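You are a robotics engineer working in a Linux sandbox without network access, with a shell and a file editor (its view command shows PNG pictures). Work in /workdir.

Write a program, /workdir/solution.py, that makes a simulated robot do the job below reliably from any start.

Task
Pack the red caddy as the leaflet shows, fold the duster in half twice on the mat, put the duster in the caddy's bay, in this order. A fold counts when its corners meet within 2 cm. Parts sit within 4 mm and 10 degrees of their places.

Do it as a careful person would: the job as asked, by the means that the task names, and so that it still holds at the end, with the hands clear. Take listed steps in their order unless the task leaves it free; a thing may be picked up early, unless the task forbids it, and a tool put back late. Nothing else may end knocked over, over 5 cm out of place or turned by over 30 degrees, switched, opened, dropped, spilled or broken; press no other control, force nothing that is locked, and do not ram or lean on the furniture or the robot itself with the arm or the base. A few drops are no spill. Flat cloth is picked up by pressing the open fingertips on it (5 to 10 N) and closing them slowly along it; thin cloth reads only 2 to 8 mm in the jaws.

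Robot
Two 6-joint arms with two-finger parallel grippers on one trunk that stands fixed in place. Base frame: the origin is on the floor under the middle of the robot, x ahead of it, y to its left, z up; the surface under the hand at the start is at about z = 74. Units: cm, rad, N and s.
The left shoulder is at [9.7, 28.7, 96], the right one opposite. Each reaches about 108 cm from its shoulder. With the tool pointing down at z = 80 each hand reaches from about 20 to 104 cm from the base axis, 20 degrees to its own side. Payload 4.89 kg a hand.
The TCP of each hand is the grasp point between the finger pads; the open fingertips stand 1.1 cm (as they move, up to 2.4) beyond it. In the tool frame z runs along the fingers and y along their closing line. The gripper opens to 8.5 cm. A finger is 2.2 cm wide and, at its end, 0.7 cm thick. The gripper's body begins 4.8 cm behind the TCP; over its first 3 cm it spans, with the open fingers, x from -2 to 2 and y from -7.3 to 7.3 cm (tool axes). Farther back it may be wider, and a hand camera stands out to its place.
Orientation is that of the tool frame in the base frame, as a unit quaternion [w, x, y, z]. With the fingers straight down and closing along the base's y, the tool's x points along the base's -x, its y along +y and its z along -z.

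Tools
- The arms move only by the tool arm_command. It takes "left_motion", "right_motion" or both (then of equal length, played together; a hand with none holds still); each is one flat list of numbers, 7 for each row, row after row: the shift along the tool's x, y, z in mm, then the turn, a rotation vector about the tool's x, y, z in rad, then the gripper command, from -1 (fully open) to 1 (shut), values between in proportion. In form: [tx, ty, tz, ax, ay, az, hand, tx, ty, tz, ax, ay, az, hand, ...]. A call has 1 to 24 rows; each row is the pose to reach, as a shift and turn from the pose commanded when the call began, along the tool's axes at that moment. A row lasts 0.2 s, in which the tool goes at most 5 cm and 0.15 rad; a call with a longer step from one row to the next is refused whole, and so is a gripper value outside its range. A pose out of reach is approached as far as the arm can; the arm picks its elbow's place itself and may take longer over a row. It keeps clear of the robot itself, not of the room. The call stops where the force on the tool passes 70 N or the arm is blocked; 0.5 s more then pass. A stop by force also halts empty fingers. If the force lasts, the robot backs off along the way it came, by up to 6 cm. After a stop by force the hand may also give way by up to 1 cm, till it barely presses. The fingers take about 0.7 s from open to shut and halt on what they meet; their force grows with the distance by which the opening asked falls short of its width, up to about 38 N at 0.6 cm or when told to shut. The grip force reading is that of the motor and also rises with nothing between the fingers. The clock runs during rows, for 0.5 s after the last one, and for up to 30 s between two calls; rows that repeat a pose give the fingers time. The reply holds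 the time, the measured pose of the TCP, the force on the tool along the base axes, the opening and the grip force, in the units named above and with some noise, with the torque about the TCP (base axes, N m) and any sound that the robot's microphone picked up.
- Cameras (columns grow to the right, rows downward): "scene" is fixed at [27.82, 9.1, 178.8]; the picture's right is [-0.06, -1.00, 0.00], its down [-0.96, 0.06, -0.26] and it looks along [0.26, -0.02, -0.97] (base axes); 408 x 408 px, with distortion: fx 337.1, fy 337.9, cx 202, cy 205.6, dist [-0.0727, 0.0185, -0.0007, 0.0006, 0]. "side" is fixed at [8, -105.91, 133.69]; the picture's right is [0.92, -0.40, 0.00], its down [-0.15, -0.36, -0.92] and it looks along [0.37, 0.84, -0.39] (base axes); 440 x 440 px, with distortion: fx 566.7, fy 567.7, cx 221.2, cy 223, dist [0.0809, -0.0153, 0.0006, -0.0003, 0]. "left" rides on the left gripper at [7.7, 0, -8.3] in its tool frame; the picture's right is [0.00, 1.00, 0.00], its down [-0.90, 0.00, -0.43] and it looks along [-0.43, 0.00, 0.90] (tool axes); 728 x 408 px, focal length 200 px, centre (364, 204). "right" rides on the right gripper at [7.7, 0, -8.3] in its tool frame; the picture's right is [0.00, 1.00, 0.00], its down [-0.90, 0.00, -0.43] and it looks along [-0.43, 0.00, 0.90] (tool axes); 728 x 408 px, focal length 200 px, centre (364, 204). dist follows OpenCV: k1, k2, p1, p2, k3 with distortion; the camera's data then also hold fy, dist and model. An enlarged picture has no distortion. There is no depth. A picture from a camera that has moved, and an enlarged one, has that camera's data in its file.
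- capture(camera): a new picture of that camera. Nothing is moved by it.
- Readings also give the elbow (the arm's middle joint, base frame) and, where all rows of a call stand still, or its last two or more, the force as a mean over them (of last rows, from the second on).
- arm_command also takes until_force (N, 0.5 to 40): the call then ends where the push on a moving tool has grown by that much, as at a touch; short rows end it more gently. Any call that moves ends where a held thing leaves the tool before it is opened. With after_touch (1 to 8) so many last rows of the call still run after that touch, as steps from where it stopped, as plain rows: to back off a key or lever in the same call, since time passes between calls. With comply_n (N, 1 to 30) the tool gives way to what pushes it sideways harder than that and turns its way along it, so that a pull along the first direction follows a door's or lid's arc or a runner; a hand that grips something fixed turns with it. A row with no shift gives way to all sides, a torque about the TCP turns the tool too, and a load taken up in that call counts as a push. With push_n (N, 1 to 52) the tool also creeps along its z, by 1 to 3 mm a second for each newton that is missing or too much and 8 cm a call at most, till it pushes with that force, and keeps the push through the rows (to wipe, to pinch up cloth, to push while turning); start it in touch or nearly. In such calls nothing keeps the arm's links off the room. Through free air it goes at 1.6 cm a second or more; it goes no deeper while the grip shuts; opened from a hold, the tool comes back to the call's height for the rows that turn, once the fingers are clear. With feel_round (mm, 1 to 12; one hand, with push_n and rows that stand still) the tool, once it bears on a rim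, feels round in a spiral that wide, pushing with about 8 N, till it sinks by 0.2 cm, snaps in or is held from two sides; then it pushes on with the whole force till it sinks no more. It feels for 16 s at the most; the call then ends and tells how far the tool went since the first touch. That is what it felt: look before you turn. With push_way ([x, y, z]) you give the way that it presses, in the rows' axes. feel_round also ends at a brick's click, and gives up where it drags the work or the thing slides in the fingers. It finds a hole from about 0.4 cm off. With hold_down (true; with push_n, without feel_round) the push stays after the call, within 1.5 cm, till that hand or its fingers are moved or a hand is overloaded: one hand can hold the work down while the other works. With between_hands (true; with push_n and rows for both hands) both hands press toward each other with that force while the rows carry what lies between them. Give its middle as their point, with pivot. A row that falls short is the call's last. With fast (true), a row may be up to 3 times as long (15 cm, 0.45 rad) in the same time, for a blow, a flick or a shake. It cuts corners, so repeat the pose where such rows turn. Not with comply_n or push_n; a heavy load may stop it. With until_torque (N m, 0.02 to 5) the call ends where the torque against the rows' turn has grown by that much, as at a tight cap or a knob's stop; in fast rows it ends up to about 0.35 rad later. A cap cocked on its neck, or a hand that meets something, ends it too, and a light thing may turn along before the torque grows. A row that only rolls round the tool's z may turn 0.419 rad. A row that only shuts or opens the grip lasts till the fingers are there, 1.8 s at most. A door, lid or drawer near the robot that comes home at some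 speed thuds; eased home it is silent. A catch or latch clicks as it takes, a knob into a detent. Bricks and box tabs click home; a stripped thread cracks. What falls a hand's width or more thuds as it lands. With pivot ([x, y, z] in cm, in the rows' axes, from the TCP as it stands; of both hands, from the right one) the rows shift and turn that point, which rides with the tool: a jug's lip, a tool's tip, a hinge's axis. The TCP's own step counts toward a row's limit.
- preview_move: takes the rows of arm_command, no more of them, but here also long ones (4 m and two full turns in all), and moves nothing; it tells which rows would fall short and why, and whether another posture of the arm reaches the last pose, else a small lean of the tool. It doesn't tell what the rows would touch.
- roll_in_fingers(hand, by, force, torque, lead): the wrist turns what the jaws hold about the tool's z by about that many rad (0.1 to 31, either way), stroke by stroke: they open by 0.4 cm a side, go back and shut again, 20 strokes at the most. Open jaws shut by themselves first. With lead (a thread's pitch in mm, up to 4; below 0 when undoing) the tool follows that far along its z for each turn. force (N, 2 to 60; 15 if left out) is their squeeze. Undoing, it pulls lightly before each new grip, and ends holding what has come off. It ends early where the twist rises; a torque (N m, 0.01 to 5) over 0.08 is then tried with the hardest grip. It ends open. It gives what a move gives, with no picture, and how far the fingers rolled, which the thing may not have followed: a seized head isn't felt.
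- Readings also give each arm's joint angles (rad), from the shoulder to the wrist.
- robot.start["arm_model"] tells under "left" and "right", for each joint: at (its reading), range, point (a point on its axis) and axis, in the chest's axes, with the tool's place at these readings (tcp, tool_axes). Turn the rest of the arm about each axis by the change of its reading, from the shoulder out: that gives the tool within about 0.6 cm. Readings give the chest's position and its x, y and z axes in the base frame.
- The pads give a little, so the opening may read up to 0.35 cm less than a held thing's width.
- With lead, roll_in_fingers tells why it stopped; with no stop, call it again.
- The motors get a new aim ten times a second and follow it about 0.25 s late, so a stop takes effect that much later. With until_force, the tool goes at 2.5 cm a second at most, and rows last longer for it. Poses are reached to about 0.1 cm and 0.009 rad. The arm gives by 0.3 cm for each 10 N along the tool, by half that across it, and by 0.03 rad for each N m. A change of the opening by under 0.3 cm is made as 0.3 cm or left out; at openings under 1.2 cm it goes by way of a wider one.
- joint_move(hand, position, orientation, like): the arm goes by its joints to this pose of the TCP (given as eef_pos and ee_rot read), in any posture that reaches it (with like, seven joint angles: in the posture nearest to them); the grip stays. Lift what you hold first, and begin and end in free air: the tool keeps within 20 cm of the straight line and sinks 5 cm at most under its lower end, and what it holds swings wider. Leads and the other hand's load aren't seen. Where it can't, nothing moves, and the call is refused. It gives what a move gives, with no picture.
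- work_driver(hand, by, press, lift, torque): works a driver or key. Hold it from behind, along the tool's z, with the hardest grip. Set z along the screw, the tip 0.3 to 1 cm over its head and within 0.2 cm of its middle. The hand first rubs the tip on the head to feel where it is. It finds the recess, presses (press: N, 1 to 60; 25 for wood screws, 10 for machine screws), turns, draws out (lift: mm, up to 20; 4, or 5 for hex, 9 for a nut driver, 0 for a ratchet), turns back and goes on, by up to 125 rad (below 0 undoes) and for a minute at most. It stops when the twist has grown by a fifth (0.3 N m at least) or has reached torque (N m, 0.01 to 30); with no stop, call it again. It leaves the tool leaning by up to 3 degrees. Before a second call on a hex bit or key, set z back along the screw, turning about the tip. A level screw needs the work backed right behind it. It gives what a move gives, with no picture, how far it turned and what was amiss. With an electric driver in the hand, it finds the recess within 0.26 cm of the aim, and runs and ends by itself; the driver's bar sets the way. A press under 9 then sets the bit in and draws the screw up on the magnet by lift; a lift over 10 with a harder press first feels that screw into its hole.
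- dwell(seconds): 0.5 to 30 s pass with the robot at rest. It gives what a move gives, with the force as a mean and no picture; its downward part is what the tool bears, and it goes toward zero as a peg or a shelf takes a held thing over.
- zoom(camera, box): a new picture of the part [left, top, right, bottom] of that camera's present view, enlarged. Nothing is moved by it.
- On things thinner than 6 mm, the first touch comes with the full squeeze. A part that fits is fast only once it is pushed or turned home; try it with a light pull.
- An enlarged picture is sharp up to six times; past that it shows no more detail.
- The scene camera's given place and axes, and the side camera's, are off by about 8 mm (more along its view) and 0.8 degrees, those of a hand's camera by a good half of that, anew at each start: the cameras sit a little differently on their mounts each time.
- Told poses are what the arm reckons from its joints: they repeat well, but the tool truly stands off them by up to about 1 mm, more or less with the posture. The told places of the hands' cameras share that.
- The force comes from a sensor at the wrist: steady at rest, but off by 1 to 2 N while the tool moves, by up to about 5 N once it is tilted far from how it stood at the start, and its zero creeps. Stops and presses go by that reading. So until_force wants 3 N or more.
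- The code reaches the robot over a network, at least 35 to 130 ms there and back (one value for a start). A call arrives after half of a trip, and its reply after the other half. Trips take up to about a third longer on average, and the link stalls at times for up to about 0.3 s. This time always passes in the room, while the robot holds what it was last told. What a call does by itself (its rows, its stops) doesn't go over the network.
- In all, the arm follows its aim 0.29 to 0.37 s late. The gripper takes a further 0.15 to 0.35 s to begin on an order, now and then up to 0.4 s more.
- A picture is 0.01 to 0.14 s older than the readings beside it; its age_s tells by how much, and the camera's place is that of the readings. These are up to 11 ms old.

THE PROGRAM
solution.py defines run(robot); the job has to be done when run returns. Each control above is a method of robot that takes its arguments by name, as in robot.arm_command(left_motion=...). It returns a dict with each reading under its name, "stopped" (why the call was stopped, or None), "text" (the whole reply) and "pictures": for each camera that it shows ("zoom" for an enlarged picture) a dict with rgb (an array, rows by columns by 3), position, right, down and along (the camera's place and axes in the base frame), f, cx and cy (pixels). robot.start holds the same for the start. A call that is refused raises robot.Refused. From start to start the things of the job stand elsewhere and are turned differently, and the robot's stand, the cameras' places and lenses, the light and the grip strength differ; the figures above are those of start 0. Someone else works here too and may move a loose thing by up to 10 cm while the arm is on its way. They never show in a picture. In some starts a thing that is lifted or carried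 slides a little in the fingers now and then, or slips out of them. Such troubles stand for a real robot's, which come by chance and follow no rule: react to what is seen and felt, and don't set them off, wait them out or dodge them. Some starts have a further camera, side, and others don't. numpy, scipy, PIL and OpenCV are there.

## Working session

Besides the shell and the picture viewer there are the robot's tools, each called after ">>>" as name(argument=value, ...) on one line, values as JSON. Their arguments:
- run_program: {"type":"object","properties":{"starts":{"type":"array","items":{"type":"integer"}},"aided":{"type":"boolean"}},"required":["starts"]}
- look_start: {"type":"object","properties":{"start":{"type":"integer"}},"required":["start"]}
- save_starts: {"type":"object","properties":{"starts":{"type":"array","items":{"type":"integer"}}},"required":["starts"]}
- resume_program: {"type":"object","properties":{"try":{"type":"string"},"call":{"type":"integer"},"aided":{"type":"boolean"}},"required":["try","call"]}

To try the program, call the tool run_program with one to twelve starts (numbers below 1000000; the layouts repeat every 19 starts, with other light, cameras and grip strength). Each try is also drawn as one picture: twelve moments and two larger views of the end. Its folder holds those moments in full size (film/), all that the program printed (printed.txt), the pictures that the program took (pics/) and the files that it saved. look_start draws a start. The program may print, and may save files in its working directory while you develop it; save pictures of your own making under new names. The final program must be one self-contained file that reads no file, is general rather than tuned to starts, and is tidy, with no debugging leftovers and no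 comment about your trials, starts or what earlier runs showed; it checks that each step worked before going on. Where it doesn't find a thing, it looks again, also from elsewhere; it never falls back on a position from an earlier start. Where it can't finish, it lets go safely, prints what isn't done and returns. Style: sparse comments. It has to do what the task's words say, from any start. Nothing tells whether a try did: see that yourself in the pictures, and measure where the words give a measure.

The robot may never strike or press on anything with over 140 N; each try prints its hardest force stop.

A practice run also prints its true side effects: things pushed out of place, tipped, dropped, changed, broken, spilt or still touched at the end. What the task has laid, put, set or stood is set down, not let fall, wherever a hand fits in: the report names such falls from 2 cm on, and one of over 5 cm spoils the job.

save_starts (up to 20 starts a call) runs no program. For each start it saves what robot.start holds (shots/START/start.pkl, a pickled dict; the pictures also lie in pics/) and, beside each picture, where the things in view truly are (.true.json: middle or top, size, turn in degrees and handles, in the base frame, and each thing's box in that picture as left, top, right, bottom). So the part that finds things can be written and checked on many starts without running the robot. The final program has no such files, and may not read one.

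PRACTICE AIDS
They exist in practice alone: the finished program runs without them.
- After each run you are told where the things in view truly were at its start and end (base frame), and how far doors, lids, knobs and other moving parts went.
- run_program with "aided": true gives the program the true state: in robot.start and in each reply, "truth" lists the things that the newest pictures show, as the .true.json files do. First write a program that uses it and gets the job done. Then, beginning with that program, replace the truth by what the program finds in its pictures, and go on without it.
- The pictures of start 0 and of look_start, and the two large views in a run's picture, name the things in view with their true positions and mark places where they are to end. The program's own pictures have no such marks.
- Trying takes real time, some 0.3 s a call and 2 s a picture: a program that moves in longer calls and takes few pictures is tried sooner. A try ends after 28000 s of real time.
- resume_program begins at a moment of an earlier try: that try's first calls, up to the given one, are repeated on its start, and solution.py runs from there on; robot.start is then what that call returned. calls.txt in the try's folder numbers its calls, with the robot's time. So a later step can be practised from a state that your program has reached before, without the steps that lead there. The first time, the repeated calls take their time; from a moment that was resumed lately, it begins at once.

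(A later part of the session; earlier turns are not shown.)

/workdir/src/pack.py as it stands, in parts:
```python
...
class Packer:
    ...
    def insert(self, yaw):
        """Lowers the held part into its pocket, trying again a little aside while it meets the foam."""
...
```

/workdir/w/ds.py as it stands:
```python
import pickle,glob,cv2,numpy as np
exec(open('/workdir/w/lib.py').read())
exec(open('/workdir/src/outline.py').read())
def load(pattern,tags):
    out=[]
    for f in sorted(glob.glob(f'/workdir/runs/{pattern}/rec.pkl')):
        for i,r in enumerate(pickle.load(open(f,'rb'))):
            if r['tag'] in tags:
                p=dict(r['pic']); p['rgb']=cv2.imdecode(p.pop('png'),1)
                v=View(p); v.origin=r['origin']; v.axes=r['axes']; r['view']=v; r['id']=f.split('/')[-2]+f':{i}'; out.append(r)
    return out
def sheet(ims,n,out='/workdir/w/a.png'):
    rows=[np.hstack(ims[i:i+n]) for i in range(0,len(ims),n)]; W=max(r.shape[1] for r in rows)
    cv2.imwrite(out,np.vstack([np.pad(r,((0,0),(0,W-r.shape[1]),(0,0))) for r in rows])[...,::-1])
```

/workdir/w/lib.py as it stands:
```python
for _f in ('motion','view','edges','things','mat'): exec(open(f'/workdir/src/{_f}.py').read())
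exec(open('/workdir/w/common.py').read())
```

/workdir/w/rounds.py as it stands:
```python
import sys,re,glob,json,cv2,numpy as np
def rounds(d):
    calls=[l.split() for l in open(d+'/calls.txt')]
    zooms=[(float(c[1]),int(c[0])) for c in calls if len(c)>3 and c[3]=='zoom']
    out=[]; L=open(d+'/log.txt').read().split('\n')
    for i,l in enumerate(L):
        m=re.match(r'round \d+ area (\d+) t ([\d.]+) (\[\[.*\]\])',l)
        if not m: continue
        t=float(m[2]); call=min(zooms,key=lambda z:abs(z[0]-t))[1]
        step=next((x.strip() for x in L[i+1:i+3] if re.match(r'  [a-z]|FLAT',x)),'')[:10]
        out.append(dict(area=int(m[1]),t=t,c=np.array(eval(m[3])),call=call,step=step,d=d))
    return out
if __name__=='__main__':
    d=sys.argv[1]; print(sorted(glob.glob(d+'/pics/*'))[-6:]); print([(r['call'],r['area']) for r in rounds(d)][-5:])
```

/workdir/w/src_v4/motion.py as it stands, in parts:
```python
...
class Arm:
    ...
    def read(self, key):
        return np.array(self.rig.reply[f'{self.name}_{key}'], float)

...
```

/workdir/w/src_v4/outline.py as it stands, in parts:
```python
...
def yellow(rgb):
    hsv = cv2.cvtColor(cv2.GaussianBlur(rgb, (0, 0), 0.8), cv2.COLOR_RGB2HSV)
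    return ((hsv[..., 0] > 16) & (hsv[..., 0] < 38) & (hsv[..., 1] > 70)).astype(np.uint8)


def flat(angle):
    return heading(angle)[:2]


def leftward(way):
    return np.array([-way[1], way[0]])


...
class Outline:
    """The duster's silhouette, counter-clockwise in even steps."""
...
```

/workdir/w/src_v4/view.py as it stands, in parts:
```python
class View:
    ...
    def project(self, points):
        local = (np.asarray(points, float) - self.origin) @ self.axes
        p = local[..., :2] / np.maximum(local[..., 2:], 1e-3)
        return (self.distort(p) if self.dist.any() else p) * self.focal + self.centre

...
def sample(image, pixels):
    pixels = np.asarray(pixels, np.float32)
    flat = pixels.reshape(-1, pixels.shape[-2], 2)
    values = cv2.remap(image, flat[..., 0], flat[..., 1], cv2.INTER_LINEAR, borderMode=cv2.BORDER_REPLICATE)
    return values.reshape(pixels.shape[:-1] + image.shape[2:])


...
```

>>> run_program(starts=[57,59,61,63,64,66,68,69,70,72,73,75], aided=true)

```text
start 57: the program ran to its end; ended at 985 s after 458 calls; force stops 0; side effects: none; picture: runs/113_start57/film.png
truly, at the start (base frame, cm): breakdown caddy middle [56.3, -24.0, 75.3], turned -90.0 degrees; chain lube can middle [66.0, -3.5, 79.4], turned -90.0 degrees; brake fluid bottle middle [66.0, 18.5, 78.4], turned -90.0 degrees; bulb carton middle [66.0, 7.5, 77.3], turned -90.0 degrees; patch tin middle [55.5, 7.5, 75.7], turned -90.0 degrees; fuse carton middle [45.5, -3.5, 75.6], turned -90.0 degrees; tape roll middle [55.5, 18.5, 75.4], turned -90.0 degrees; spark plug carton middle [55.5, -3.5, 75.6], turned -90.0 degrees; box spanner middle [45.5, 12.5, 75.5], turned -90.0 degrees; duster middle [71.1, 39.6, 75.9], its own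 corners [[62.3, 42.9, 74.5], [66.5, 39.5, 74.1], [67.9, 34.4, 75.4], [75.4, 49.8, 74.1]], 27% lying open; mat top [55.5, 7.5, 74.5], turned -90.0 degrees; caddy's bay top [47.7, -23.9, 74.3], turned -90.0 degrees; rubber mat middle [55.5, 7.5, 74.2], turned -90.0 degrees; leaflet middle [85.9, 1.4, 87.3], turned -90.0 degrees
truly, at the end (base frame, cm): breakdown caddy middle [56.3, -24.0, 75.3], turned -90.0 degrees; chain lube can middle [71.0, -17.8, 80.3], turned -91.0 degrees; brake fluid bottle middle [70.9, -24.1, 79.3], turned -90.0 degrees; bulb carton middle [70.9, -30.4, 78.2], turned -90.0 degrees; patch tin middle [65.0, -17.9, 76.6], turned -90.0 degrees; fuse carton middle [64.9, -24.2, 76.5], turned -90.0 degrees; tape roll middle [64.9, -30.2, 76.3], turned -90.0 degrees; spark plug carton middle [59.4, -19.3, 76.5], turned -90.0 degrees; box spanner middle [59.4, -28.8, 76.4], turned -90.0 degrees; duster middle [50.5, 6.3, 75.0], its own corners [[64.9, 18.1, 75.6], [60.4, -5.4, 75.0], [39.2, -4.3, 74.6], [39.6, 20.2, 76.7]], 80% lying open; mat top [55.5, 7.5, 74.5], turned -90.0 degrees; caddy's bay top [47.7, -23.9, 74.3], turned -90.0 degrees
Trying again: a move was stopped (stopped in row 3 (right hand): the held thing left the tool; the commanded pose is now the measured one).
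Not done: folding the duster and putting it in the bay (time).

start 59: the program ran to its end; ended at 968 s after 601 calls; force stops 0; side effects: none; picture: runs/113_start59/film.png
truly, at the start (base frame, cm): breakdown caddy middle [49.9, -32.5, 75.3], turned -91.0 degrees; chain lube can middle [61.0, -13.5, 79.4], turned -90.0 degrees; brake fluid bottle middle [61.0, 8.5, 78.4], turned -90.0 degrees; bulb carton middle [61.0, -2.5, 77.3], turned -90.0 degrees; patch tin middle [50.5, -2.5, 75.7], turned -90.0 degrees; fuse carton middle [40.5, -13.5, 75.6], turned -90.0 degrees; tape roll middle [50.5, 8.5, 75.4], turned -90.0 degrees; spark plug carton middle [50.5, -13.5, 75.6], turned -90.0 degrees; box spanner middle [40.5, 2.5, 75.5], turned -90.0 degrees; duster middle [63.1, 28.6, 75.9], its own corners [[56.5, 35.2, 75.5], [61.1, 28.3, 74.1], [57.8, 23.9, 74.4], [68.7, 35.8, 74.1]], 25% lying open; mat top [50.5, -2.5, 74.5], turned -90.0 degrees; caddy's bay top [41.3, -32.4, 74.3], turned -91.0 degrees; leaflet middle [81.0, -8.5, 87.3], turned -92.0 degrees; rubber mat middle [50.5, -2.5, 74.2], turned -90.0 degrees
truly, at the end (base frame, cm): breakdown caddy middle [49.9, -32.5, 75.3], turned -91.0 degrees; chain lube can middle [64.5, -26.5, 80.3], turned -90.0 degrees; brake fluid bottle middle [64.5, -32.7, 79.3], turned -91.0 degrees; bulb carton middle [64.5, -38.9, 78.2], turned -91.0 degrees; patch tin middle [58.6, -26.5, 76.6], turned -91.0 degrees; fuse carton middle [58.5, -32.8, 76.5], turned -90.0 degrees; tape roll middle [58.4, -38.8, 76.3], turned -91.0 degrees; spark plug carton middle [52.9, -27.8, 76.5], turned -91.0 degrees; box spanner middle [52.8, -37.3, 76.4], turned -91.0 degrees; duster middle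 [56.0, -2.1, 75.4], its own corners [[67.2, 11.8, 74.6], [66.3, -14.4, 74.6], [49.5, -13.3, 74.6], [43.3, 9.0, 74.6]], 74% lying open; mat top [50.5, -2.5, 74.5], turned -90.0 degrees; caddy's bay top [41.3, -32.4, 74.3], turned -91.0 degrees; rubber mat middle [50.5, -2.5, 74.2], turned -90.0 degrees; leaflet middle [81.0, -8.5, 87.3], turned -92.0 degrees
Not done: folding the duster and putting it in the bay (time).

start 61: the program ran to its end; ended at 966 s after 431 calls; force stops 0; side effects: none; picture: runs/113_start61/film.png
truly, at the start (base frame, cm): breakdown caddy middle [94.8, -37.3, 75.3], turned -41.0 degrees; chain lube can middle [88.0, -15.9, 79.4], turned -45.0 degrees; brake fluid bottle middle [72.5, -0.4, 78.4], turned -45.0 degrees; bulb carton middle [80.3, -8.1, 77.3], turned -45.0 degrees; patch tin middle [72.8, -15.6, 75.7], turned -45.0 degrees; fuse carton middle [73.5, -30.4, 75.6], turned -45.0 degrees; tape roll middle [65.1, -7.8, 75.4], turned -45.0 degrees; spark plug carton middle [80.6, -23.3, 75.6], turned -45.0 degrees; box spanner middle [62.2, -19.1, 75.5], turned -45.0 degrees; duster middle [57.4, 15.4, 75.8], its own corners [[49.0, 14.5, 76.1], [55.9, 13.0, 74.1], [56.9, 7.4, 74.1], [58.7, 25.1, 74.1]], 25% lying open; mat top [72.8, -15.6, 74.5], turned -45.0 degrees; caddy's bay top [89.1, -43.8, 74.3], turned -41.0 degrees; rubber mat middle [72.8, -15.6, 74.2], turned -45.0 degrees
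truly, at the end (base frame, cm): breakdown caddy middle [94.3, -37.9, 75.3], turned -41.0 degrees; chain lube can middle [99.0, -22.8, 80.3], turned -41.0 degrees; brake fluid bottle middle [103.8, -26.9, 79.3], turned -40.0 degrees; bulb carton middle [108.5, -30.9, 78.2], turned -40.0 degrees; patch tin middle [95.2, -27.4, 76.6], turned -41.0 degrees; fuse carton middle [100.1, -31.5, 76.5], turned -40.0 degrees; tape roll middle [104.5, -35.4, 76.3], turned -41.0 degrees; spark plug carton middle [92.7, -32.6, 76.5], turned -41.0 degrees; box spanner middle [99.8, -38.8, 76.4], turned -41.0 degrees; duster middle [66.9, -16.6, 75.1], its own corners [[65.1, 1.3, 75.9], [50.5, -16.4, 75.7], [67.3, -32.8, 75.1], [83.2, -17.5, 74.6]], 81% lying open; mat top [72.8, -15.6, 74.5], turned -45.0 degrees; caddy's bay top [88.7, -44.4, 74.3], turned -41.0 degrees
Not done: folding the duster and putting it in the bay (time).

start 63: the program ran to its end; ended at 965 s after 435 calls; force stops 0; side effects: none; picture: runs/113_start63/film.png
truly, at the start (base frame, cm): breakdown caddy middle [70.3, -39.2, 75.3], turned -92.0 degrees; chain lube can middle [81.0, -18.5, 79.4], turned -90.0 degrees; brake fluid bottle middle [81.0, 3.5, 78.4], turned -90.0 degrees; bulb carton middle [81.0, -7.5, 77.3], turned -90.0 degrees; patch tin middle [70.5, -7.5, 75.7], turned -90.0 degrees; fuse carton middle [60.5, -18.5, 75.6], turned -90.0 degrees; tape roll middle [70.5, 3.5, 75.4], turned -90.0 degrees; spark plug carton middle [70.5, -18.5, 75.6], turned -90.0 degrees; box spanner middle [60.5, -2.5, 75.5], turned -90.0 degrees; duster middle [86.0, 26.5, 75.9], its own corners [[78.4, 31.9, 75.6], [84.0, 25.6, 74.1], [84.3, 19.2, 78.2], [90.0,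 36.2, 73.9]], 26% lying open; mat top [70.5, -7.5, 74.5], turned -90.0 degrees; caddy's bay top [61.7, -38.9, 74.3], turned -92.0 degrees; rubber mat middle [70.5, -7.5, 74.2], turned -90.0 degrees
truly, at the end (base frame, cm): breakdown caddy middle [70.3, -39.2, 75.3], turned -92.0 degrees; chain lube can middle [85.0, -33.6, 80.3], turned -92.0 degrees; brake fluid bottle middle [84.9, -39.8, 79.3], turned -92.0 degrees; bulb carton middle [84.6, -46.0, 78.2], turned -92.0 degrees; patch tin middle [79.1, -33.6, 76.6], turned -92.0 degrees; fuse carton middle [78.8, -39.7, 76.5], turned -92.0 degrees; tape roll middle [78.6, -45.7, 76.3], turned -92.0 degrees; spark plug carton middle [73.5, -34.5, 76.5], turned -92.0 degrees; box spanner middle [73.0, -44.1, 76.4], turned -92.0 degrees; duster middle [72.1, -5.7, 74.8], its own corners [[63.1, 7.8, 74.6], [60.5, -15.4, 74.6], [83.8, -20.8, 74.7], [85.6, 4.8, 74.7]], 92% lying open; mat top [70.5, -7.5, 74.5], turned -90.0 degrees; caddy's bay top [61.7, -38.9, 74.3], turned -92.0 degrees
Not done: folding the duster and putting it in the bay (time).

start 64: the program ran to its end; ended at 1013 s after 481 calls; force stops 0; side effects: none; picture: runs/113_start64/film.png
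truly, at the start (base frame, cm): breakdown caddy middle [61.5, -28.5, 75.3], turned -90.0 degrees; chain lube can middle [71.0, -8.5, 79.4], turned -90.0 degrees; brake fluid bottle middle [71.0, 13.5, 78.4], turned -90.0 degrees; bulb carton middle [71.0, 2.5, 77.3], turned -90.0 degrees; patch tin middle [60.5, 2.5, 75.7], turned -90.0 degrees; fuse carton middle [50.5, -8.5, 75.6], turned -90.0 degrees; tape roll middle [60.5, 13.5, 75.4], turned -90.0 degrees; spark plug carton middle [60.5, -8.5, 75.6], turned -90.0 degrees; box spanner middle [50.5, 7.5, 75.5], turned -90.0 degrees; duster middle [77.4, 34.6, 76.0], its own corners [[70.3, 40.4, 75.8], [75.2, 34.4, 74.3], [72.9, 29.0, 74.1], [83.1, 41.6, 74.1]], 24% lying open; mat top [60.5, 2.5, 74.5], turned -90.0 degrees; caddy's bay top [52.9, -28.5, 74.3], turned -90.0 degrees; rubber mat middle [60.5, 2.5, 74.2], turned -90.0 degrees
truly, at the end (base frame, cm): breakdown caddy middle [61.5, -28.5, 75.3], turned -90.0 degrees; chain lube can middle [76.2, -22.3, 80.3], turned -90.0 degrees; brake fluid bottle middle [76.1, -28.5, 79.3], turned -90.0 degrees; bulb carton middle [76.1, -34.8, 78.2], turned -90.0 degrees; patch tin middle [70.1, -22.4, 76.6], turned -87.0 degrees; fuse carton middle [70.1, -28.7, 76.5], turned -90.0 degrees; tape roll middle [70.1, -34.7, 76.3], turned -90.0 degrees; spark plug carton middle [64.5, -23.8, 76.5], turned -90.0 degrees; box spanner middle [64.4, -33.3, 76.4], turned -90.0 degrees; duster middle [53.5, 2.1, 75.3], its own corners [[44.7, 15.6, 74.6], [43.1, -8.1, 75.6], [67.4, -9.7, 74.6], [60.3, 14.4, 74.7]], 62% lying open; mat top [60.5, 2.5, 74.5], turned -90.0 degrees; caddy's bay top [52.9, -28.5, 74.3], turned -90.0 degrees
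Not done: folding the duster and putting it in the bay (time).

start 66: the program ran to its end; ended at 989 s after 453 calls; force stops 0; side effects: none; picture: runs/113_start66/film.png
truly, at the start (base frame, cm): breakdown caddy middle [101.9, -31.6, 75.3], turned -43.0 degrees; chain lube can middle [95.1, -8.8, 79.4], turned -45.0 degrees; brake fluid bottle middle [79.5, 6.7, 78.4], turned -45.0 degrees; bulb carton middle [87.3, -1.1, 77.3], turned -45.0 degrees; patch tin middle [79.9, -8.5, 75.7], turned -45.0 degrees; fuse carton middle [80.6, -23.3, 75.6], turned -45.0 degrees; tape roll middle [72.1, -0.7, 75.4], turned -45.0 degrees; spark plug carton middle [87.7, -16.3, 75.6], turned -45.0 degrees; box spanner middle [69.3, -12.0, 75.5], turned -45.0 degrees; duster middle [65.4, 25.5, 75.8], its own corners [[56.1, 24.4, 76.3], [64.1, 23.5, 74.1], [67.5, 18.3, 74.7], [62.7, 35.4, 74.0]], 28% lying open; mat top [79.9, -8.5, 74.5], turned -45.0 degrees; caddy's bay top [96.0, -37.9, 74.3], turned -43.0 degrees
truly, at the end (base frame, cm): breakdown caddy middle [101.6, -32.1, 75.3], turned -43.0 degrees; chain lube can middle [107.1, -17.3, 80.3], turned -43.0 degrees; brake fluid bottle middle [111.6, -21.5, 79.3], turned -44.0 degrees; bulb carton middle [116.1, -25.8, 78.2], turned -44.0 degrees; patch tin middle [103.1, -21.7, 76.6], turned -43.0 degrees; fuse carton middle [107.7, -26.0, 76.5], turned -43.0 degrees; tape roll middle [112.0, -30.2, 76.3], turned -43.0 degrees; spark plug carton middle [100.1, -26.7, 76.5], turned -44.0 degrees; box spanner middle [107.1, -33.2, 76.4], turned -44.0 degrees; duster middle [76.0, -10.9, 75.7], its own corners [[72.1, 1.5, 74.9], [70.9, 2.5, 75.9], [79.2, -14.7, 75.1], [81.0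, -17.8, 74.6]], 37% lying open; mat top [80.0, -8.5, 74.5], turned -45.0 degrees; caddy's bay top [95.7, -38.3, 74.3], turned -43.0 degrees
Not done: folding the duster and putting it in the bay (time).

start 68: the program ran to its end; ended at 973 s after 433 calls; force stops 0; side effects: none; picture: runs/113_start68/film.png
truly, at the start (base frame, cm): breakdown caddy middle [59.5, -23.7, 75.3], turned -92.0 degrees; chain lube can middle [69.9, -3.7, 79.4], turned -90.0 degrees; brake fluid bottle middle [69.8, 18.3, 78.4], turned -90.0 degrees; bulb carton middle [69.8, 7.3, 77.3], turned -90.0 degrees; patch tin middle [59.3, 7.3, 75.7], turned -90.0 degrees; fuse carton middle [49.4, -3.7, 75.6], turned -90.0 degrees; tape roll middle [59.3, 18.3, 75.4], turned -90.0 degrees; spark plug carton middle [59.4, -3.7, 75.6], turned -90.0 degrees; box spanner middle [49.3, 12.3, 75.5], turned -90.0 degrees; duster middle [75.3, 39.5, 76.0], its own corners [[68.7, 46.4, 75.6], [72.9, 40.0, 74.1], [71.0, 34.5, 74.4], [81.7, 48.0, 74.1]], 28% lying open; mat top [59.3, 7.3, 74.5], turned -90.0 degrees; caddy's bay top [50.9, -23.4, 74.3], turned -92.0 degrees; rubber mat middle [59.3, 7.3, 74.2], turned -90.0 degrees; leaflet middle [89.5, 0.7, 87.3], turned -90.0 degrees
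truly, at the end (base frame, cm): breakdown caddy middle [59.5, -23.7, 75.3], turned -92.0 degrees; chain lube can middle [74.2, -18.0, 80.3], turned -92.0 degrees; brake fluid bottle middle [74.2, -24.2, 79.3], turned -92.0 degrees; bulb carton middle [73.9, -30.5, 78.2], turned -92.0 degrees; patch tin middle [68.4, -18.0, 76.6], turned -92.0 degrees; fuse carton middle [68.1, -24.2, 76.5], turned -92.0 degrees; tape roll middle [67.9, -30.1, 76.3], turned -92.0 degrees; spark plug carton middle [62.7, -19.1, 76.5], turned -92.0 degrees; box spanner middle [62.4, -28.6, 76.4], turned -92.0 degrees; duster middle [53.8, -0.3, 75.7], its own corners [[63.9, 2.1, 75.4], [53.0, 2.8, 76.2], [65.5, -0.2, 75.1], [54.1, -6.6, 75.4]], 26% lying open; mat top [59.3, 7.3, 74.5], turned -90.0 degrees; caddy's bay top [50.9, -23.4, 74.3], turned -92.0 degrees
Not done: folding the duster and putting it in the bay (time).

start 69: the program ran to its end; ended at 968 s after 441 calls; force stops 0; side effects: none; picture: runs/113_start69/film.png
truly, at the start (base frame, cm): breakdown caddy middle [61.5, -28.5, 75.3], turned -90.0 degrees; chain lube can middle [71.0, -8.5, 79.4], turned -90.0 degrees; brake fluid bottle middle [71.0, 13.5, 78.4], turned -90.0 degrees; bulb carton middle [71.0, 2.5, 77.3], turned -90.0 degrees; patch tin middle [60.5, 2.5, 75.7], turned -90.0 degrees; fuse carton middle [50.5, -8.5, 75.6], turned -90.0 degrees; tape roll middle [60.5, 13.5, 75.4], turned -90.0 degrees; spark plug carton middle [60.5, -8.5, 75.6], turned -90.0 degrees; box spanner middle [50.5, 7.5, 75.5], turned -90.0 degrees; duster middle [68.4, 32.7, 76.0], its own corners [[61.1, 38.5, 76.4], [66.5, 33.4, 74.1], [64.0, 27.6, 74.1], [74.8, 40.3, 74.1]], 25%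 lying open; mat top [60.5, 2.5, 74.5], turned -90.0 degrees; caddy's bay top [52.9, -28.5, 74.3], turned -90.0 degrees; leaflet middle [91.5, -4.5, 87.3], turned -88.0 degrees; rubber mat middle [60.5, 2.5, 74.2], turned -90.0 degrees
truly, at the end (base frame, cm): breakdown caddy middle [61.5, -28.5, 75.3], turned -90.0 degrees; chain lube can middle [76.1, -22.3, 80.3], turned -90.0 degrees; brake fluid bottle middle [76.2, -28.5, 79.3], turned -90.0 degrees; bulb carton middle [76.1, -34.7, 78.2], turned -90.0 degrees; patch tin middle [70.1, -22.4, 76.6], turned -90.0 degrees; fuse carton middle [70.1, -28.8, 76.5], turned -90.0 degrees; tape roll middle [70.1, -34.6, 76.3], turned -90.0 degrees; spark plug carton middle [64.5, -23.8, 76.5], turned -90.0 degrees; box spanner middle [64.4, -33.2, 76.4], turned -90.0 degrees; duster middle [56.6, -8.7, 75.9], its own corners [[46.6, -11.2, 78.4], [52.2, -10.8, 76.9], [63.8, 0.6, 74.6], [70.0, -5.1, 76.6]], 32% lying open; mat top [60.5, 2.5, 74.5], turned -90.0 degrees; caddy's bay top [52.9, -28.5, 74.3], turned -90.0 degrees
Not done: folding the duster and putting it in the bay (time).

start 70: the program ran to its end; ended at 970 s after 443 calls; force stops 0; side effects: none; picture: runs/113_start70/film.png
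truly, at the start (base frame, cm): breakdown caddy middle [76.5, -38.5, 75.3], turned -90.0 degrees; chain lube can middle [86.0, -18.5, 79.4], turned -90.0 degrees; brake fluid bottle middle [86.0, 3.5, 78.4], turned -90.0 degrees; bulb carton middle [86.0, -7.5, 77.3], turned -90.0 degrees; patch tin middle [75.5, -7.5, 75.7], turned -90.0 degrees; fuse carton middle [65.5, -18.5, 75.6], turned -90.0 degrees; tape roll middle [75.5, 3.5, 75.4], turned -90.0 degrees; spark plug carton middle [75.5, -18.5, 75.6], turned -90.0 degrees; box spanner middle [65.5, -2.5, 75.5], turned -90.0 degrees; duster middle [92.2, 24.4, 76.0], its own corners [[85.7, 31.4, 75.3], [90.9, 24.9, 74.2], [88.3, 19.4, 77.6], [97.4, 34.0, 74.1]], 29% lying open; mat top [75.5, -7.5, 74.5], turned -90.0 degrees; caddy's bay top [67.9, -38.5, 74.3], turned -90.0 degrees; rubber mat middle [75.5, -7.5, 74.2], turned -90.0 degrees
truly, at the end (base frame, cm): breakdown caddy middle [76.5, -38.5, 75.3], turned -90.0 degrees; chain lube can middle [91.1, -32.3, 80.3], turned -90.0 degrees; brake fluid bottle middle [91.2, -38.5, 79.3], turned -90.0 degrees; bulb carton middle [91.0, -44.7, 78.2], turned -90.0 degrees; patch tin middle [85.1, -32.4, 76.6], turned -90.0 degrees; fuse carton middle [85.0, -38.7, 76.5], turned -90.0 degrees; tape roll middle [85.2, -44.7, 76.3], turned -90.0 degrees; spark plug carton middle [79.5, -33.7, 76.5], turned -90.0 degrees; box spanner middle [79.5, -43.2, 76.4], turned -90.0 degrees; duster middle [70.4, -6.7, 74.9], its own corners [[83.8, -19.6, 75.3], [81.6, 7.7, 74.6], [58.2, 5.3, 74.9], [59.6, -19.2, 74.6]], 85% lying open; mat top [75.5, -7.5, 74.5], turned -90.0 degrees; caddy's bay top [67.9, -38.5, 74.3], turned -90.0 degrees
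Not done: folding the duster and putting it in the bay (time).

start 72: the program ran to its end; ended at 982 s after 448 calls; force stops 0; side effects: none; picture: runs/113_start72/film.png
truly, at the start (base frame, cm): breakdown caddy middle [76.5, -33.5, 75.3], turned -90.0 degrees; chain lube can middle [84.2, -14.3, 79.4], turned -91.0 degrees; brake fluid bottle middle [84.6, 7.7, 78.4], turned -91.0 degrees; bulb carton middle [84.4, -3.3, 77.3], turned -91.0 degrees; patch tin middle [73.9, -3.1, 75.7], turned -91.0 degrees; fuse carton middle [63.7, -13.9, 75.6], turned -91.0 degrees; tape roll middle [74.1, 7.9, 75.4], turned -91.0 degrees; spark plug carton middle [73.7, -14.1, 75.6], turned -91.0 degrees; box spanner middle [63.9, 2.1, 75.5], turned -91.0 degrees; duster middle [92.2, 29.2, 75.9], its own corners [[85.7, 37.7, 76.6], [89.5, 28.8, 74.1], [88.2, 23.4, 74.1], [97.0, 37.8, 74.1]], 27% lying open; mat top [73.9, -3.1, 74.5], turned -91.0 degrees; caddy's bay top [67.9, -33.5, 74.3], turned -90.0 degrees; rubber mat middle [73.9, -3.1, 74.2], turned -91.0 degrees
truly, at the end (base frame, cm): breakdown caddy middle [76.5, -33.5, 75.3], turned -90.0 degrees; chain lube can middle [91.0, -27.3, 80.3], turned -90.0 degrees; brake fluid bottle middle [91.1, -33.4, 79.3], turned -90.0 degrees; bulb carton middle [91.0, -39.8, 78.2], turned -90.0 degrees; patch tin middle [85.1, -27.4, 76.6], turned -90.0 degrees; fuse carton middle [85.1, -33.7, 76.5], turned -90.0 degrees; tape roll middle [85.1, -39.7, 76.3], turned -96.0 degrees; spark plug carton middle [79.4, -28.8, 76.5], turned -89.0 degrees; box spanner middle [79.6, -38.3, 76.4], turned -90.0 degrees; duster middle [70.4, -2.9, 76.0], its own corners [[70.7, -0.2, 74.6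], [64.6, -17.5, 76.8], [72.2, -0.6, 74.6], [84.0, 6.2, 74.6]], 35% lying open; mat top [73.9, -3.1, 74.5], turned -91.0 degrees; caddy's bay top [67.9, -33.5, 74.3], turned -90.0 degrees
Not done: folding the duster and putting it in the bay (time).

start 73: the program ran to its end; ended at 983 s after 439 calls; force stops 0; side effects: none; picture: runs/113_start73/film.png
truly, at the start (base frame, cm): breakdown caddy middle [61.3, -28.7, 75.3], turned -89.0 degrees; chain lube can middle [71.0, -8.5, 79.4], turned -90.0 degrees; brake fluid bottle middle [71.0, 13.5, 78.4], turned -90.0 degrees; bulb carton middle [71.0, 2.5, 77.3], turned -90.0 degrees; patch tin middle [60.5, 2.5, 75.7], turned -90.0 degrees; fuse carton middle [50.5, -8.5, 75.6], turned -90.0 degrees; tape roll middle [60.5, 13.5, 75.4], turned -90.0 degrees; spark plug carton middle [60.5, -8.5, 75.6], turned -90.0 degrees; box spanner middle [50.5, 7.5, 75.5], turned -90.0 degrees; duster middle [79.4, 33.5, 75.9], its own corners [[70.7, 35.2, 75.9], [77.1, 34.2, 74.1], [76.8, 27.7, 76.3], [83.7, 44.7, 74.1]], 29% lying open; mat top [60.5, 2.5, 74.5], turned -90.0 degrees; caddy's bay top [52.7, -28.8, 74.3], turned -89.0 degrees; rubber mat middle [60.5, 2.5, 74.2], turned -90.0 degrees; leaflet middle [91.7, -2.6, 87.3], turned -88.0 degrees
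truly, at the end (base frame, cm): breakdown caddy middle [61.3, -28.7, 75.3], turned -89.0 degrees; chain lube can middle [75.8, -22.3, 80.3], turned -89.0 degrees; brake fluid bottle middle [75.9, -28.5, 79.3], turned -89.0 degrees; bulb carton middle [76.0, -34.7, 78.2], turned -90.0 degrees; patch tin middle [69.7, -22.5, 76.6], turned -89.0 degrees; fuse carton middle [69.9, -28.8, 76.5], turned -89.0 degrees; tape roll middle [69.9, -34.8, 76.3], turned -90.0 degrees; spark plug carton middle [64.2, -23.9, 76.5], turned -89.0 degrees; box spanner middle [64.3, -33.4, 76.4], turned -90.0 degrees; duster middle [63.8, 3.7, 75.3], its own corners [[52.5, 2.3, 74.6], [66.6, 14.4, 74.9], [52.7, 6.0, 77.3], [67.3, -13.5, 74.6]], 43% lying open; mat top [60.6, 2.5, 74.5], turned -90.0 degrees; caddy's bay top [52.7, -28.8, 74.3], turned -89.0 degrees
Not done: folding the duster and putting it in the bay (time).

start 75: the program ran to its end; ended at 987 s after 464 calls; force stops 0; side effects: none; picture: runs/113_start75/film.png
truly, at the start (base frame, cm): breakdown caddy middle [70.8, -29.0, 75.3], turned -93.0 degrees; chain lube can middle [81.0, -8.5, 79.4], turned -90.0 degrees; brake fluid bottle middle [81.0, 13.5, 78.4], turned -90.0 degrees; bulb carton middle [81.0, 2.5, 77.3], turned -90.0 degrees; patch tin middle [70.5, 2.5, 75.7], turned -90.0 degrees; fuse carton middle [60.5, -8.5, 75.6], turned -90.0 degrees; tape roll middle [70.5, 13.5, 75.4], turned -90.0 degrees; spark plug carton middle [70.5, -8.5, 75.6], turned -90.0 degrees; box spanner middle [60.5, 7.5, 75.5], turned -90.0 degrees; duster middle [84.7, 35.7, 76.0], its own corners [[74.9, 38.7, 74.8], [82.6, 35.5, 74.1], [81.9, 29.7, 74.1], [90.3, 44.6, 74.1]], 26%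 lying open; mat top [70.5, 2.5, 74.5], turned -90.0 degrees; caddy's bay top [62.3, -28.6, 74.3], turned -93.0 degrees; rubber mat middle [70.5, 2.5, 74.2], turned -90.0 degrees
truly, at the end (base frame, cm): breakdown caddy middle [70.2, -30.5, 75.3], turned -104.0 degrees; chain lube can middle [85.8, -28.2, 80.3], turned -72.0 degrees; brake fluid bottle middle [84.3, -34.0, 79.3], turned -104.0 degrees; bulb carton middle [82.8, -39.9, 78.2], turned -104.0 degrees; patch tin middle [80.1, -26.8, 76.6], turned -104.0 degrees; fuse carton middle [78.3, -32.9, 76.5], turned -104.0 degrees; tape roll middle [77.0, -38.7, 76.3], turned -103.0 degrees; spark plug carton middle [74.2, -26.7, 76.5], turned -104.0 degrees; box spanner middle [71.8, -36.0, 76.4], turned -104.0 degrees; duster middle [64.3, 3.3, 75.0], its own corners [[50.5, -8.8, 74.8], [71.4, -9.2, 74.6], [79.4, 15.3, 74.6], [54.8, 15.8, 75.4]], 82% lying open; mat top [70.5, 2.5, 74.5], turned -90.0 degrees; caddy's bay top [61.8, -28.4, 74.3], turned -104.0 degrees
Trying again: the chain lube can slipped.
Not done: folding the duster and putting it in the bay (time).
```

```bash
cd /workdir; for d in runs/113_*; do echo "== $d $(tail -2 $d/printed.txt | cut -c1-200)"; grep -h "PACKED\|FLAT\|STRIP\|gathered\|PACKET\|in bay\|TROUBLE" $d/log.txt | sed 's/ FIX.*//' | cut -c1-165; done
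```

```text
== runs/113_start57 Trying again: a move was stopped (stopped in row 3 (right hand): the held thing left the tool; the commanded pose is now the measured one).
Not done: folding the duster and putting it in the bay (time).
box span TROUBLE a move was stopped (stopped in row 3 (right hand): the held thing left the tool; the commanded pose is now the measured one) t 186.0 w 0.0 lean 0.00
PACKED 239.5
== runs/113_start59 Not done: folding the duster and putting it in the bay (time).
PACKED 219.9
== runs/113_start61 Not done: folding the duster and putting it in the bay (time).
PACKED 291.6
== runs/113_start63 Not done: folding the duster and putting it in the bay (time).
PACKED 236.1
== runs/113_start64 Not done: folding the duster and putting it in the bay (time).
PACKED 235.8
FLAT ['Ta', 'Tb', 'Bb', 'Ba'] [26.3 25.5 27.6 27.5] diag 38.6 36.9 z [0.  0.9 0.  0.2] t 744.0
  STRIP 400 bare [2.6 1.4 0.1] t785 Ba(-12.9,7.3,0.7) Bb(14.7,5.3,0.6) Ta(-14.3,4.5,0.1) Tb(11.8,3.9,1.5) [3.2, 3.3]
  STRIP 383 bare [0.9 1.  0.9] t799 Ba(-12.8,7.5,0.4) Bb(14.8,5.2,0.6) Ta(-12.6,6.8,0.4) Tb(13.0,2.8,1.5) [0.8, 3.2]
  gathered [0.73, 0.31] last (1.6, 0.7) t818 Ba(-12.6,7.3,0.8) Bb(11.4,5.1,0.5) Ta(-13.1,6.8,0.3) Tb(9.4,2.2,1.6) [0.9, 3.6]
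  PACKET 200 gap 2.4 excess 0.85 t837 Ba(3.7,5.7,0.6) Bb(3.4,4.1,1.4) Ta(3.1,5.7,0.3) Tb(1.2,1.7,1.8) 4.9
  PACKET 198 gap 1.0 excess 0.72 t852 Ba(3.7,5.7,0.6) Bb(3.5,4.6,1.3) Ta(3.1,5.7,0.3) Tb(1.4,3.0,1.9) 3.7
  PACKET 198 gap 1.0 excess 0.72 t852 Ba(3.7,5.7,0.6) Bb(3.5,4.6,1.3) Ta(3.1,5.7,0.3) Tb(1.4,3.0,1.9) 3.7
== runs/113_start66 Not done: folding the duster and putting it in the bay (time).
PACKED 280.7
FLAT ['Bb', 'Ba', 'Ta', 'Tb'] [27.7 27.1 25.9 27.5] diag 38.5 38.0 z [0.  0.7 0.  0.6] t 836.5
  STRIP 426 bare [3.2 3.1 3.2] t880 Ba(-13.8,6.9,0.1) Bb(13.9,7.0,0.7) Ta(-14.0,4.2,0.3) Tb(12.6,4.2,1.0) [2.7, 3.1]
  STRIP 389 bare [1.1 1.2 0.9] t896 Ba(-13.8,7.0,0.1) Bb(14.0,7.1,0.6) Ta(-14.0,6.3,0.7) Tb(12.4,6.7,0.7) [0.9, 1.6]
  STRIP 389 bare [0.9 1.1 0.9] t911 Ba(-13.8,7.0,0.1) Bb(14.0,7.1,0.6) Ta(-13.8,6.6,0.7) Tb(12.5,6.7,0.8) [0.7, 1.5]
  gathered [0.44, 0.64] last (2.0, 0.95) t930 Ba(-13.5,7.0,0.1) Bb(9.4,6.1,0.4) Ta(-14.6,6.1,0.6) Tb(8.4,5.3,0.6) [1.3, 1.5]
  PACKET 211 gap 3.6 excess 1.50 t949 Ba(4.4,3.8,1.2) Bb(2.1,6.2,0.9) Ta(3.3,3.6,0.6) Tb(0.0,5.9,1.1) 4.9
  PACKET 211 gap 3.6 excess 1.50 t949 Ba(4.4,3.8,1.2) Bb(2.1,6.2,0.9) Ta(3.3,3.6,0.6) Tb(0.0,5.9,1.1) 4.9
== runs/113_start68 Not done: folding the duster and putting it in the bay (time).
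PACKED 230.1
== runs/113_start69 Not done: folding the duster and putting it in the bay (time).
PACKED 225.1
== runs/113_start70 Not done: folding the duster and putting it in the bay (time).
PACKED 228.3
== runs/113_start72 Not done: folding the duster and putting it in the bay (time).
PACKED 227.9
== runs/113_start73 Not done: folding the duster and putting it in the bay (time).
PACKED 230.4
== runs/113_start75 Trying again: the chain lube can slipped.
Not done: folding the duster and putting it in the bay (time).
chain lu TROUBLE the chain lube can slipped t 98.5 w 2.99 lean 0.00 [ 85.69 -23.64  82.49] [-0.79  0.54 -3.39] -85.0 6
PACKED 313.5
```

```bash
cd /workdir && for s in 63 70 59; do echo == $s; sed -n '/PACKED/,$p' runs/113_start$s/log.txt | grep -v "PACKED\|STOP" | sed 's/ \[\[.*//; s/ \[(.*//' | tr -s ' ' | tr '\n' '|' | sed 's/|round/\nround/g' | cut -c1-230 | head -28; done; cat w/rsheet.py
```

```text
== 63
 5.77379965e-01 3.64591471e-01]
round 0 area 193 t 239.2| fetch| pinch left 1.6 5.5 2.8 w 0.41
round 1 area 200 t 268.4| tip| pinch left 1.6 4.2 1.8 w 0.69
round 2 area 305 t 302.0| kite| pinch right 1.6 4.2 1.8 w 0.28| pinch left 1.6 4.2 1.8 w 0.36| taut 32.7 way -1 [0.36, 0.28]
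round 3 area 276 t 346.0| triangle| slid 4.7 t 362.1| pinch left 1.6 4.2 1.8 w 0.15| pinch right 1.6 4.2 1.8 w 0.0| pinch right 1.6 5.5 2.8 w 0.24| taut 22.5 way 1 [0.15, 0.24]
round 4 area 552 t 413.0| edge| pinch left 1.6 4.2 1.8 w 0.41| pinch right 1.6 4.2 1.8 w 0.0| pinch right 1.6 5.5 2.8 w 0.2| taut 22.0 way -1 [0.28, 0.2]
round 5 area 534 t 468.5| edge| pinch left 1.6 4.2 1.8 w 0.28| pinch right 1.6 4.2 1.8 w 0.24| taut 32.7 way -1 [0.28, 0.24]
round 6 area 347 t 514.6| triangle| slid 3.4 t 530.5| pinch right 1.6 4.2 1.8 w 0.28| pinch left 1.6 4.2 1.8 w 0.2| taut 23.6 way 1 [0.2, 0.28]
round 7 area 554 t 573.6| edge| pinch left 1.6 4.2 1.8 w 0.32| pinch right 1.6 4.2 1.8 w 0.0| pinch right 1.6 5.5 2.8 w 0.24| taut 20.9 way -1 [0.32, 0.24]
round 8 area 482 t 627.9| edge| pinch right 1.6 4.2 1.8 w 0.28| pinch left 1.6 4.2 1.8 w 0.24 []| taut 22.5 way 1 [0.24, 0.24]
round 9 area 530 t 678.2| edge| pinch left 1.6 4.2 1.8 w 0.36| pinch right 1.6 4.2 1.8 w 0.28| taut 32.7 way -1 [0.36, 0.28]
round 10 area 390 t 728.3| triangle| slid 4.5 t 742.5| pinch left 1.6 4.2 1.8 w 0.28| pinch right 1.6 4.2 1.8 w 0.24| taut 22.8 way 1 [0.28, 0.24]
round 11 area 604 t 791.9| edge| pinch left 1.6 4.2 1.8 w 0.24| pinch right 1.6 4.2 1.8 w 0.24| taut 19.7 way -1 [0.24, 0.24]
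round 12 area 512 t 847.3| edge| pinch left 1.6 4.2 1.8 w 0.41| pinch right 1.6 4.2 1.8 w 0.15| taut 22.6 way 1 [0.41, 0.15]
round 13 area 650 t 898.9| sides [24.9 25.3 27.8 26.5] gaps [1.3 3. 3.3 1. ] 0.6 skew -2.6| iron 2.0 3.3
round 13 area 666 t 929.1| sides [25.2 26.1 27.6 26.6] gaps [1.8 2.9 3.7 0.2] 0.4 skew -1.6| iron 1.8 3.7|
== 70
round 0 area 215 t 231.3| fetch| pinch left 1.6 5.5 2.8 w 0.51
round 1 area 334 t 259.2| tip| pinch left 1.6 4.2 1.8 w 0.24
round 2 area 297 t 285.8| kite| pinch right 1.6 4.2 1.8 w 0.24| pinch left 1.6 4.2 1.8 w 0.24| taut 32.7 way -1 [0.24, 0.24]
round 3 area 349 t 329.3| triangle| slid 4.6 t 344.9| pinch left 1.6 4.2 1.8 w 0.03| pinch left 1.6 5.5 2.8 w 0.27| pinch right 1.6 4.2 1.8 w 0.0| pinch right 1.6 5.5 2.8 w 0.19| taut 24.4 way 1 [0.27, 0.19]
round 4 area 594 t 414.6| edge| pinch left 1.6 4.2 1.8 w 0.27| pinch right 1.6 4.2 1.8 w 0.19| taut 24.9 way -1 [0.27, 0.19]
round 5 area 577 t 465.6| edge| pinch left 1.6 4.2 1.8 w 0.24| pinch right 1.6 4.2 1.8 w 0.35| taut 19.9 way 1 [0.24, 0.35]
round 6 area 613 t 513.4| edge| pinch left 1.6 4.2 1.8 w 0.27| pinch right 1.6 4.2 1.8 w 0.24| taut 22.8 way -1 [0.24, 0.24]
round 7 area 572 t 570.5| edge| pinch left 1.6 4.2 1.8 w 0.27| pinch right 1.6 4.2 1.8 w 0.35| taut 20.9 way -1 [0.27, 0.35]
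round 8 area 550 t 621.1| flank| pinch left 1.6 6.0 4.2 w 0.41
round 9 area 233 t 654.8| tip| pinch left 1.6 4.2 1.8 w 0.24
round 10 area 251 t 682.3| tip| pinch left 1.6 4.2 1.8 w 0.24
round 11 area 326 t 714.6| kite| pinch left 1.6 4.2 1.8 w 0.24| pinch right 1.6 4.2 1.8 w 0.24| taut 32.7 way -1 [0.24, 0.24]
round 12 area 346 t 756.6| triangle| slid 4.5 t 770.8| pinch left 1.6 4.2 1.8 w 0.0| pinch left 1.6 5.5 2.8 w 0.35| pinch right 1.6 4.2 1.8 w 0.0 []| pinch right 1.6 5.5 2.8 w 0.11| pinch right 1.6 6.0 4.2 w 0.27| taut 21.1 way 1 
round 13 area 445 t 845.2| kite| pinch left 1.6 4.2 1.8 w 0.24| pinch right 1.6 4.2 1.8 w 0.27| taut 32.7 way 1 [0.24, 0.27]
round 14 area 366 t 892.3| triangle| slid 3.7 t 907.4| pinch right 1.6 4.2 1.8 w 0.19| pinch left 1.6 4.2 1.8 w 0.08| pinch left 1.6 5.5 2.8 w 0.27| taut 22.4 way -1 [0.27, 0.19]|
== 59
round 0 area 177 t 222.7| fetch| pinch left 1.6 5.5 2.8 w 0.27
round 1 area 321 t 250.5| kite| pinch right 1.6 4.2 1.8 w 0.35| pinch left 1.6 4.2 1.8 w 0.27| taut 32.7 way 1 [0.27, 0.35]
round 2 area 307 t 293.2| triangle| slid 4.4 t 308.3| pinch right 1.6 4.2 1.8 w 0.23| pinch left 1.6 4.2 1.8 w 0.2| taut 21.1 way -1 [0.2, 0.23]
round 3 area 428 t 353.3| tip| pinch left 1.6 4.2 1.8 w 0.39
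round 4 area 226 t 381.3| tip| pinch left 1.6 4.2 1.8 w 0.2
round 5 area 286 t 407.1| flank| pinch left 1.6 6.0 4.2 w 0.31 []
round 6 area 235 t 436.4| tip| pinch left 1.6 4.2 1.8 w 0.23
round 7 area 316 t 468.4| kite| pinch right 1.6 4.2 1.8 w 0.23| pinch left 1.6 4.2 1.8 w 0.16| taut 32.7 way -1 [0.16, 0.23]
round 8 area 380 t 507.7| triangle| slid 4.1 t 521.0| pinch left 1.6 4.2 1.8 w 0.2| pinch right 1.6 4.2 1.8 w 0.0| pinch right 1.6 5.5 2.8 w 0.23| taut 23.0 way 1 [0.2, 0.23]
round 9 area 569 t 571.5| edge| pinch left 1.6 4.2 1.8 w 0.27| pinch right 1.6 4.2 1.8 w 0.0 []| pinch right 1.6 5.5 2.8 w 0.0 []| pinch right 1.6 6.0 4.2 w 0.0 []| pinch right 0.0 6.0 5.2 w 0.0 []
round 10 area 355 t 628.0| tip| pinch left 1.6 4.2 1.8 w 0.0 []| pinch left 1.6 5.5 2.8 w 0.0 []| pinch left 1.6 6.0 4.2 w 0.0 []| pinch left 0.0 6.0 5.2 w 0.0 []
round 11 area 351 t 659.6| tip| pinch left 1.6 4.2 1.8 w 0.0 []| pinch left 1.6 5.5 2.8 w 0.0 []| pinch left 1.6 6.0 4.2 w 0.0 []| pinch left 0.0 6.0 5.2 w 0.0 []
round 12 area 351 t 694.1| flank| pinch left 1.6 6.0 4.2 w 0.0 []| pinch left 0.0 6.0 5.2 w 0.0 []| pinch left 1.6 4.2 1.8 w 0.0 []| pinch left 1.6 5.5 2.8 w 0.0 []| pinch left 1.6 6.0 4.2 w 0.0 []| pinch left 0.0 6.0 5.2 w 0.0 []
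round 13 area 350 t 743.0| tip| pinch left 1.6 4.2 1.8 w 0.0 []| pinch left 1.6 5.5 2.8 w 0.0 []| pinch left 1.6 6.0 4.2 w 0.0 []| pinch left 0.0 6.0 5.2 w 0.0 []
round 14 area 351 t 775.4| tip| pinch left 1.6 4.2 1.8 w 0.0 []| pinch left 1.6 5.5 2.8 w 0.0 []| pinch left 1.6 6.0 4.2 w 0.0 []| pinch left 0.0 6.0 5.2 w 0.0 []
round 15 area 351 t 807.4| flank| pinch left 1.6 6.0 4.2 w 0.0 []| pinch left 0.0 6.0 5.2 w 0.0 []| pinch left 1.6 4.2 1.8 w 0.0 []| pinch left 1.6 5.5 2.8 w 0.0 []| pinch left 1.6 6.0 4.2 w 0.0 []| pinch left 0.0 6.0 5.2 w 0.0 []
round 16 area 351 t 854.6| tip| pinch left 1.6 4.2 1.8 w 0.0 []| pinch left 1.6 5.5 2.8 w 0.0 []| pinch left 1.6 6.0 4.2 w 0.0 []| pinch left 0.0 6.0 5.2 w 0.0 []
round 17 area 351 t 887.5| tip| pinch left 1.6 4.2 1.8 w 0.0 []| pinch left 1.6 5.5 2.8 w 0.0 []| pinch left 1.6 6.0 4.2 w 0.0 []| pinch left 0.0 6.0 5.2 w 0.0 []
round 18 area 351 t 919.5| flank| pinch left 1.6 6.0 4.2 w 0.0 []| pinch left 0.0 6.0 5.2 w 0.0 []| pinch left 1.6 4.2 1.8 w 0.0 []| pinch left 1.6 5.5 2.8 w 0.0 []| pinch left 1.6 6.0 4.2 w 0.0 []| pinch left 0.0 6.0 5.2 w 0.0 []
import sys,os
exec(open('w/rounds.py').read().split("if __name__")[0])
exec(open('w/ds.py').read())
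def picture(r):
    fs=sorted(glob.glob(r['d']+'/pics/*_zoom.png'),key=lambda f:int(os.path.basename(f).split('_')[0]))
    calls=[l.split() for l in open(r['d']+'/calls.txt')]
    zs=[int(c[0]) for c in calls if len(c)>3 and c[3]=='zoom']
    f=fs[zs.index(r['call'])] if len(zs)==len(fs) else None
    p=json.load(open(f[:-4]+'.json')); p['rgb']=cv2.imread(f)[...,::-1].copy(); return p
def tile(r,size=300):
    p=picture(r); v=View(p); im=p['rgb'].copy()
    m=yellow(im); n,lab,st,cen=cv2.connectedComponentsWithStats(m); k=1+st[1:,4].argmax(); x,y,w,h=st[k,:4]
    s=int(max(w,h)*0.56); cx,cy=x+w//2,y+h//2
    im=cv2.getRectSubPix(im,(2*s,2*s),(float(cx),float(cy))); im=cv2.resize(im,(size,size),interpolation=cv2.INTER_CUBIC)
    cv2.putText(im,f"{r['d'][-2:]} {r['area']} {r['step']}",(2,14),0,0.5,(255,255,255),1); return im
if __name__=='__main__':
    rs=[r for a in sys.argv[1:] for n,i,j in [a.split(':')] for r in rounds(glob.glob(f'runs/{n}')[0])[int(i):int(j)]]
    sheet([tile(r) for r in rs],5)
```

```bash
cd /workdir && cat > w/rs.py <<'E'
import sys
exec(open('w/ds.py').read())
def tile(r,n=250,half=19):
    v=r['view']; o=Outline(r['outline']); m=o.centre; k=2*half/n; f=flat(r['mat'][2])
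    X,Y=np.meshgrid(np.arange(n)*k-half,np.arange(n)*k-half)
    P=m-X[...,None]*leftward(f)-Y[...,None]*f; im=sample(v.rgb,v.project(np.insert(P,2,74.8,axis=-1)))
    g=im[...,:2].astype(np.float32).mean(2); y=yellow(im)>0; ref=np.median(g[y]); e=np.clip((g/ref-1)*2.2+1,0.25,1.4)
    im=np.where(y[...,None],np.clip(e[...,None]*[200,170,40],0,255),im).astype(np.uint8).copy()
    if r['c'] is not None:
        for c in r['c']:
            d=c[:2]-m; cv2.circle(im,(int((-d@leftward(f)+half)/k),int((-d@f+half)/k)),3,(255,0,0),-1)
    cv2.putText(im,f"{r['id'][9:]} {o.area:.0f}",(2,12),0,0.45,(255,255,255),1); return im
ims=[]
for a in sys.argv[1:]:
    n,i,j=a.split(':'); ims+=[tile(r) for r in load(n,['round'])[int(i):int(j)]]
sheet(ims,6)
E
python3 w/rs.py 113_start63:3:15 113_start70:3:9 113_start59:8:14
```

```text
(no output)
```

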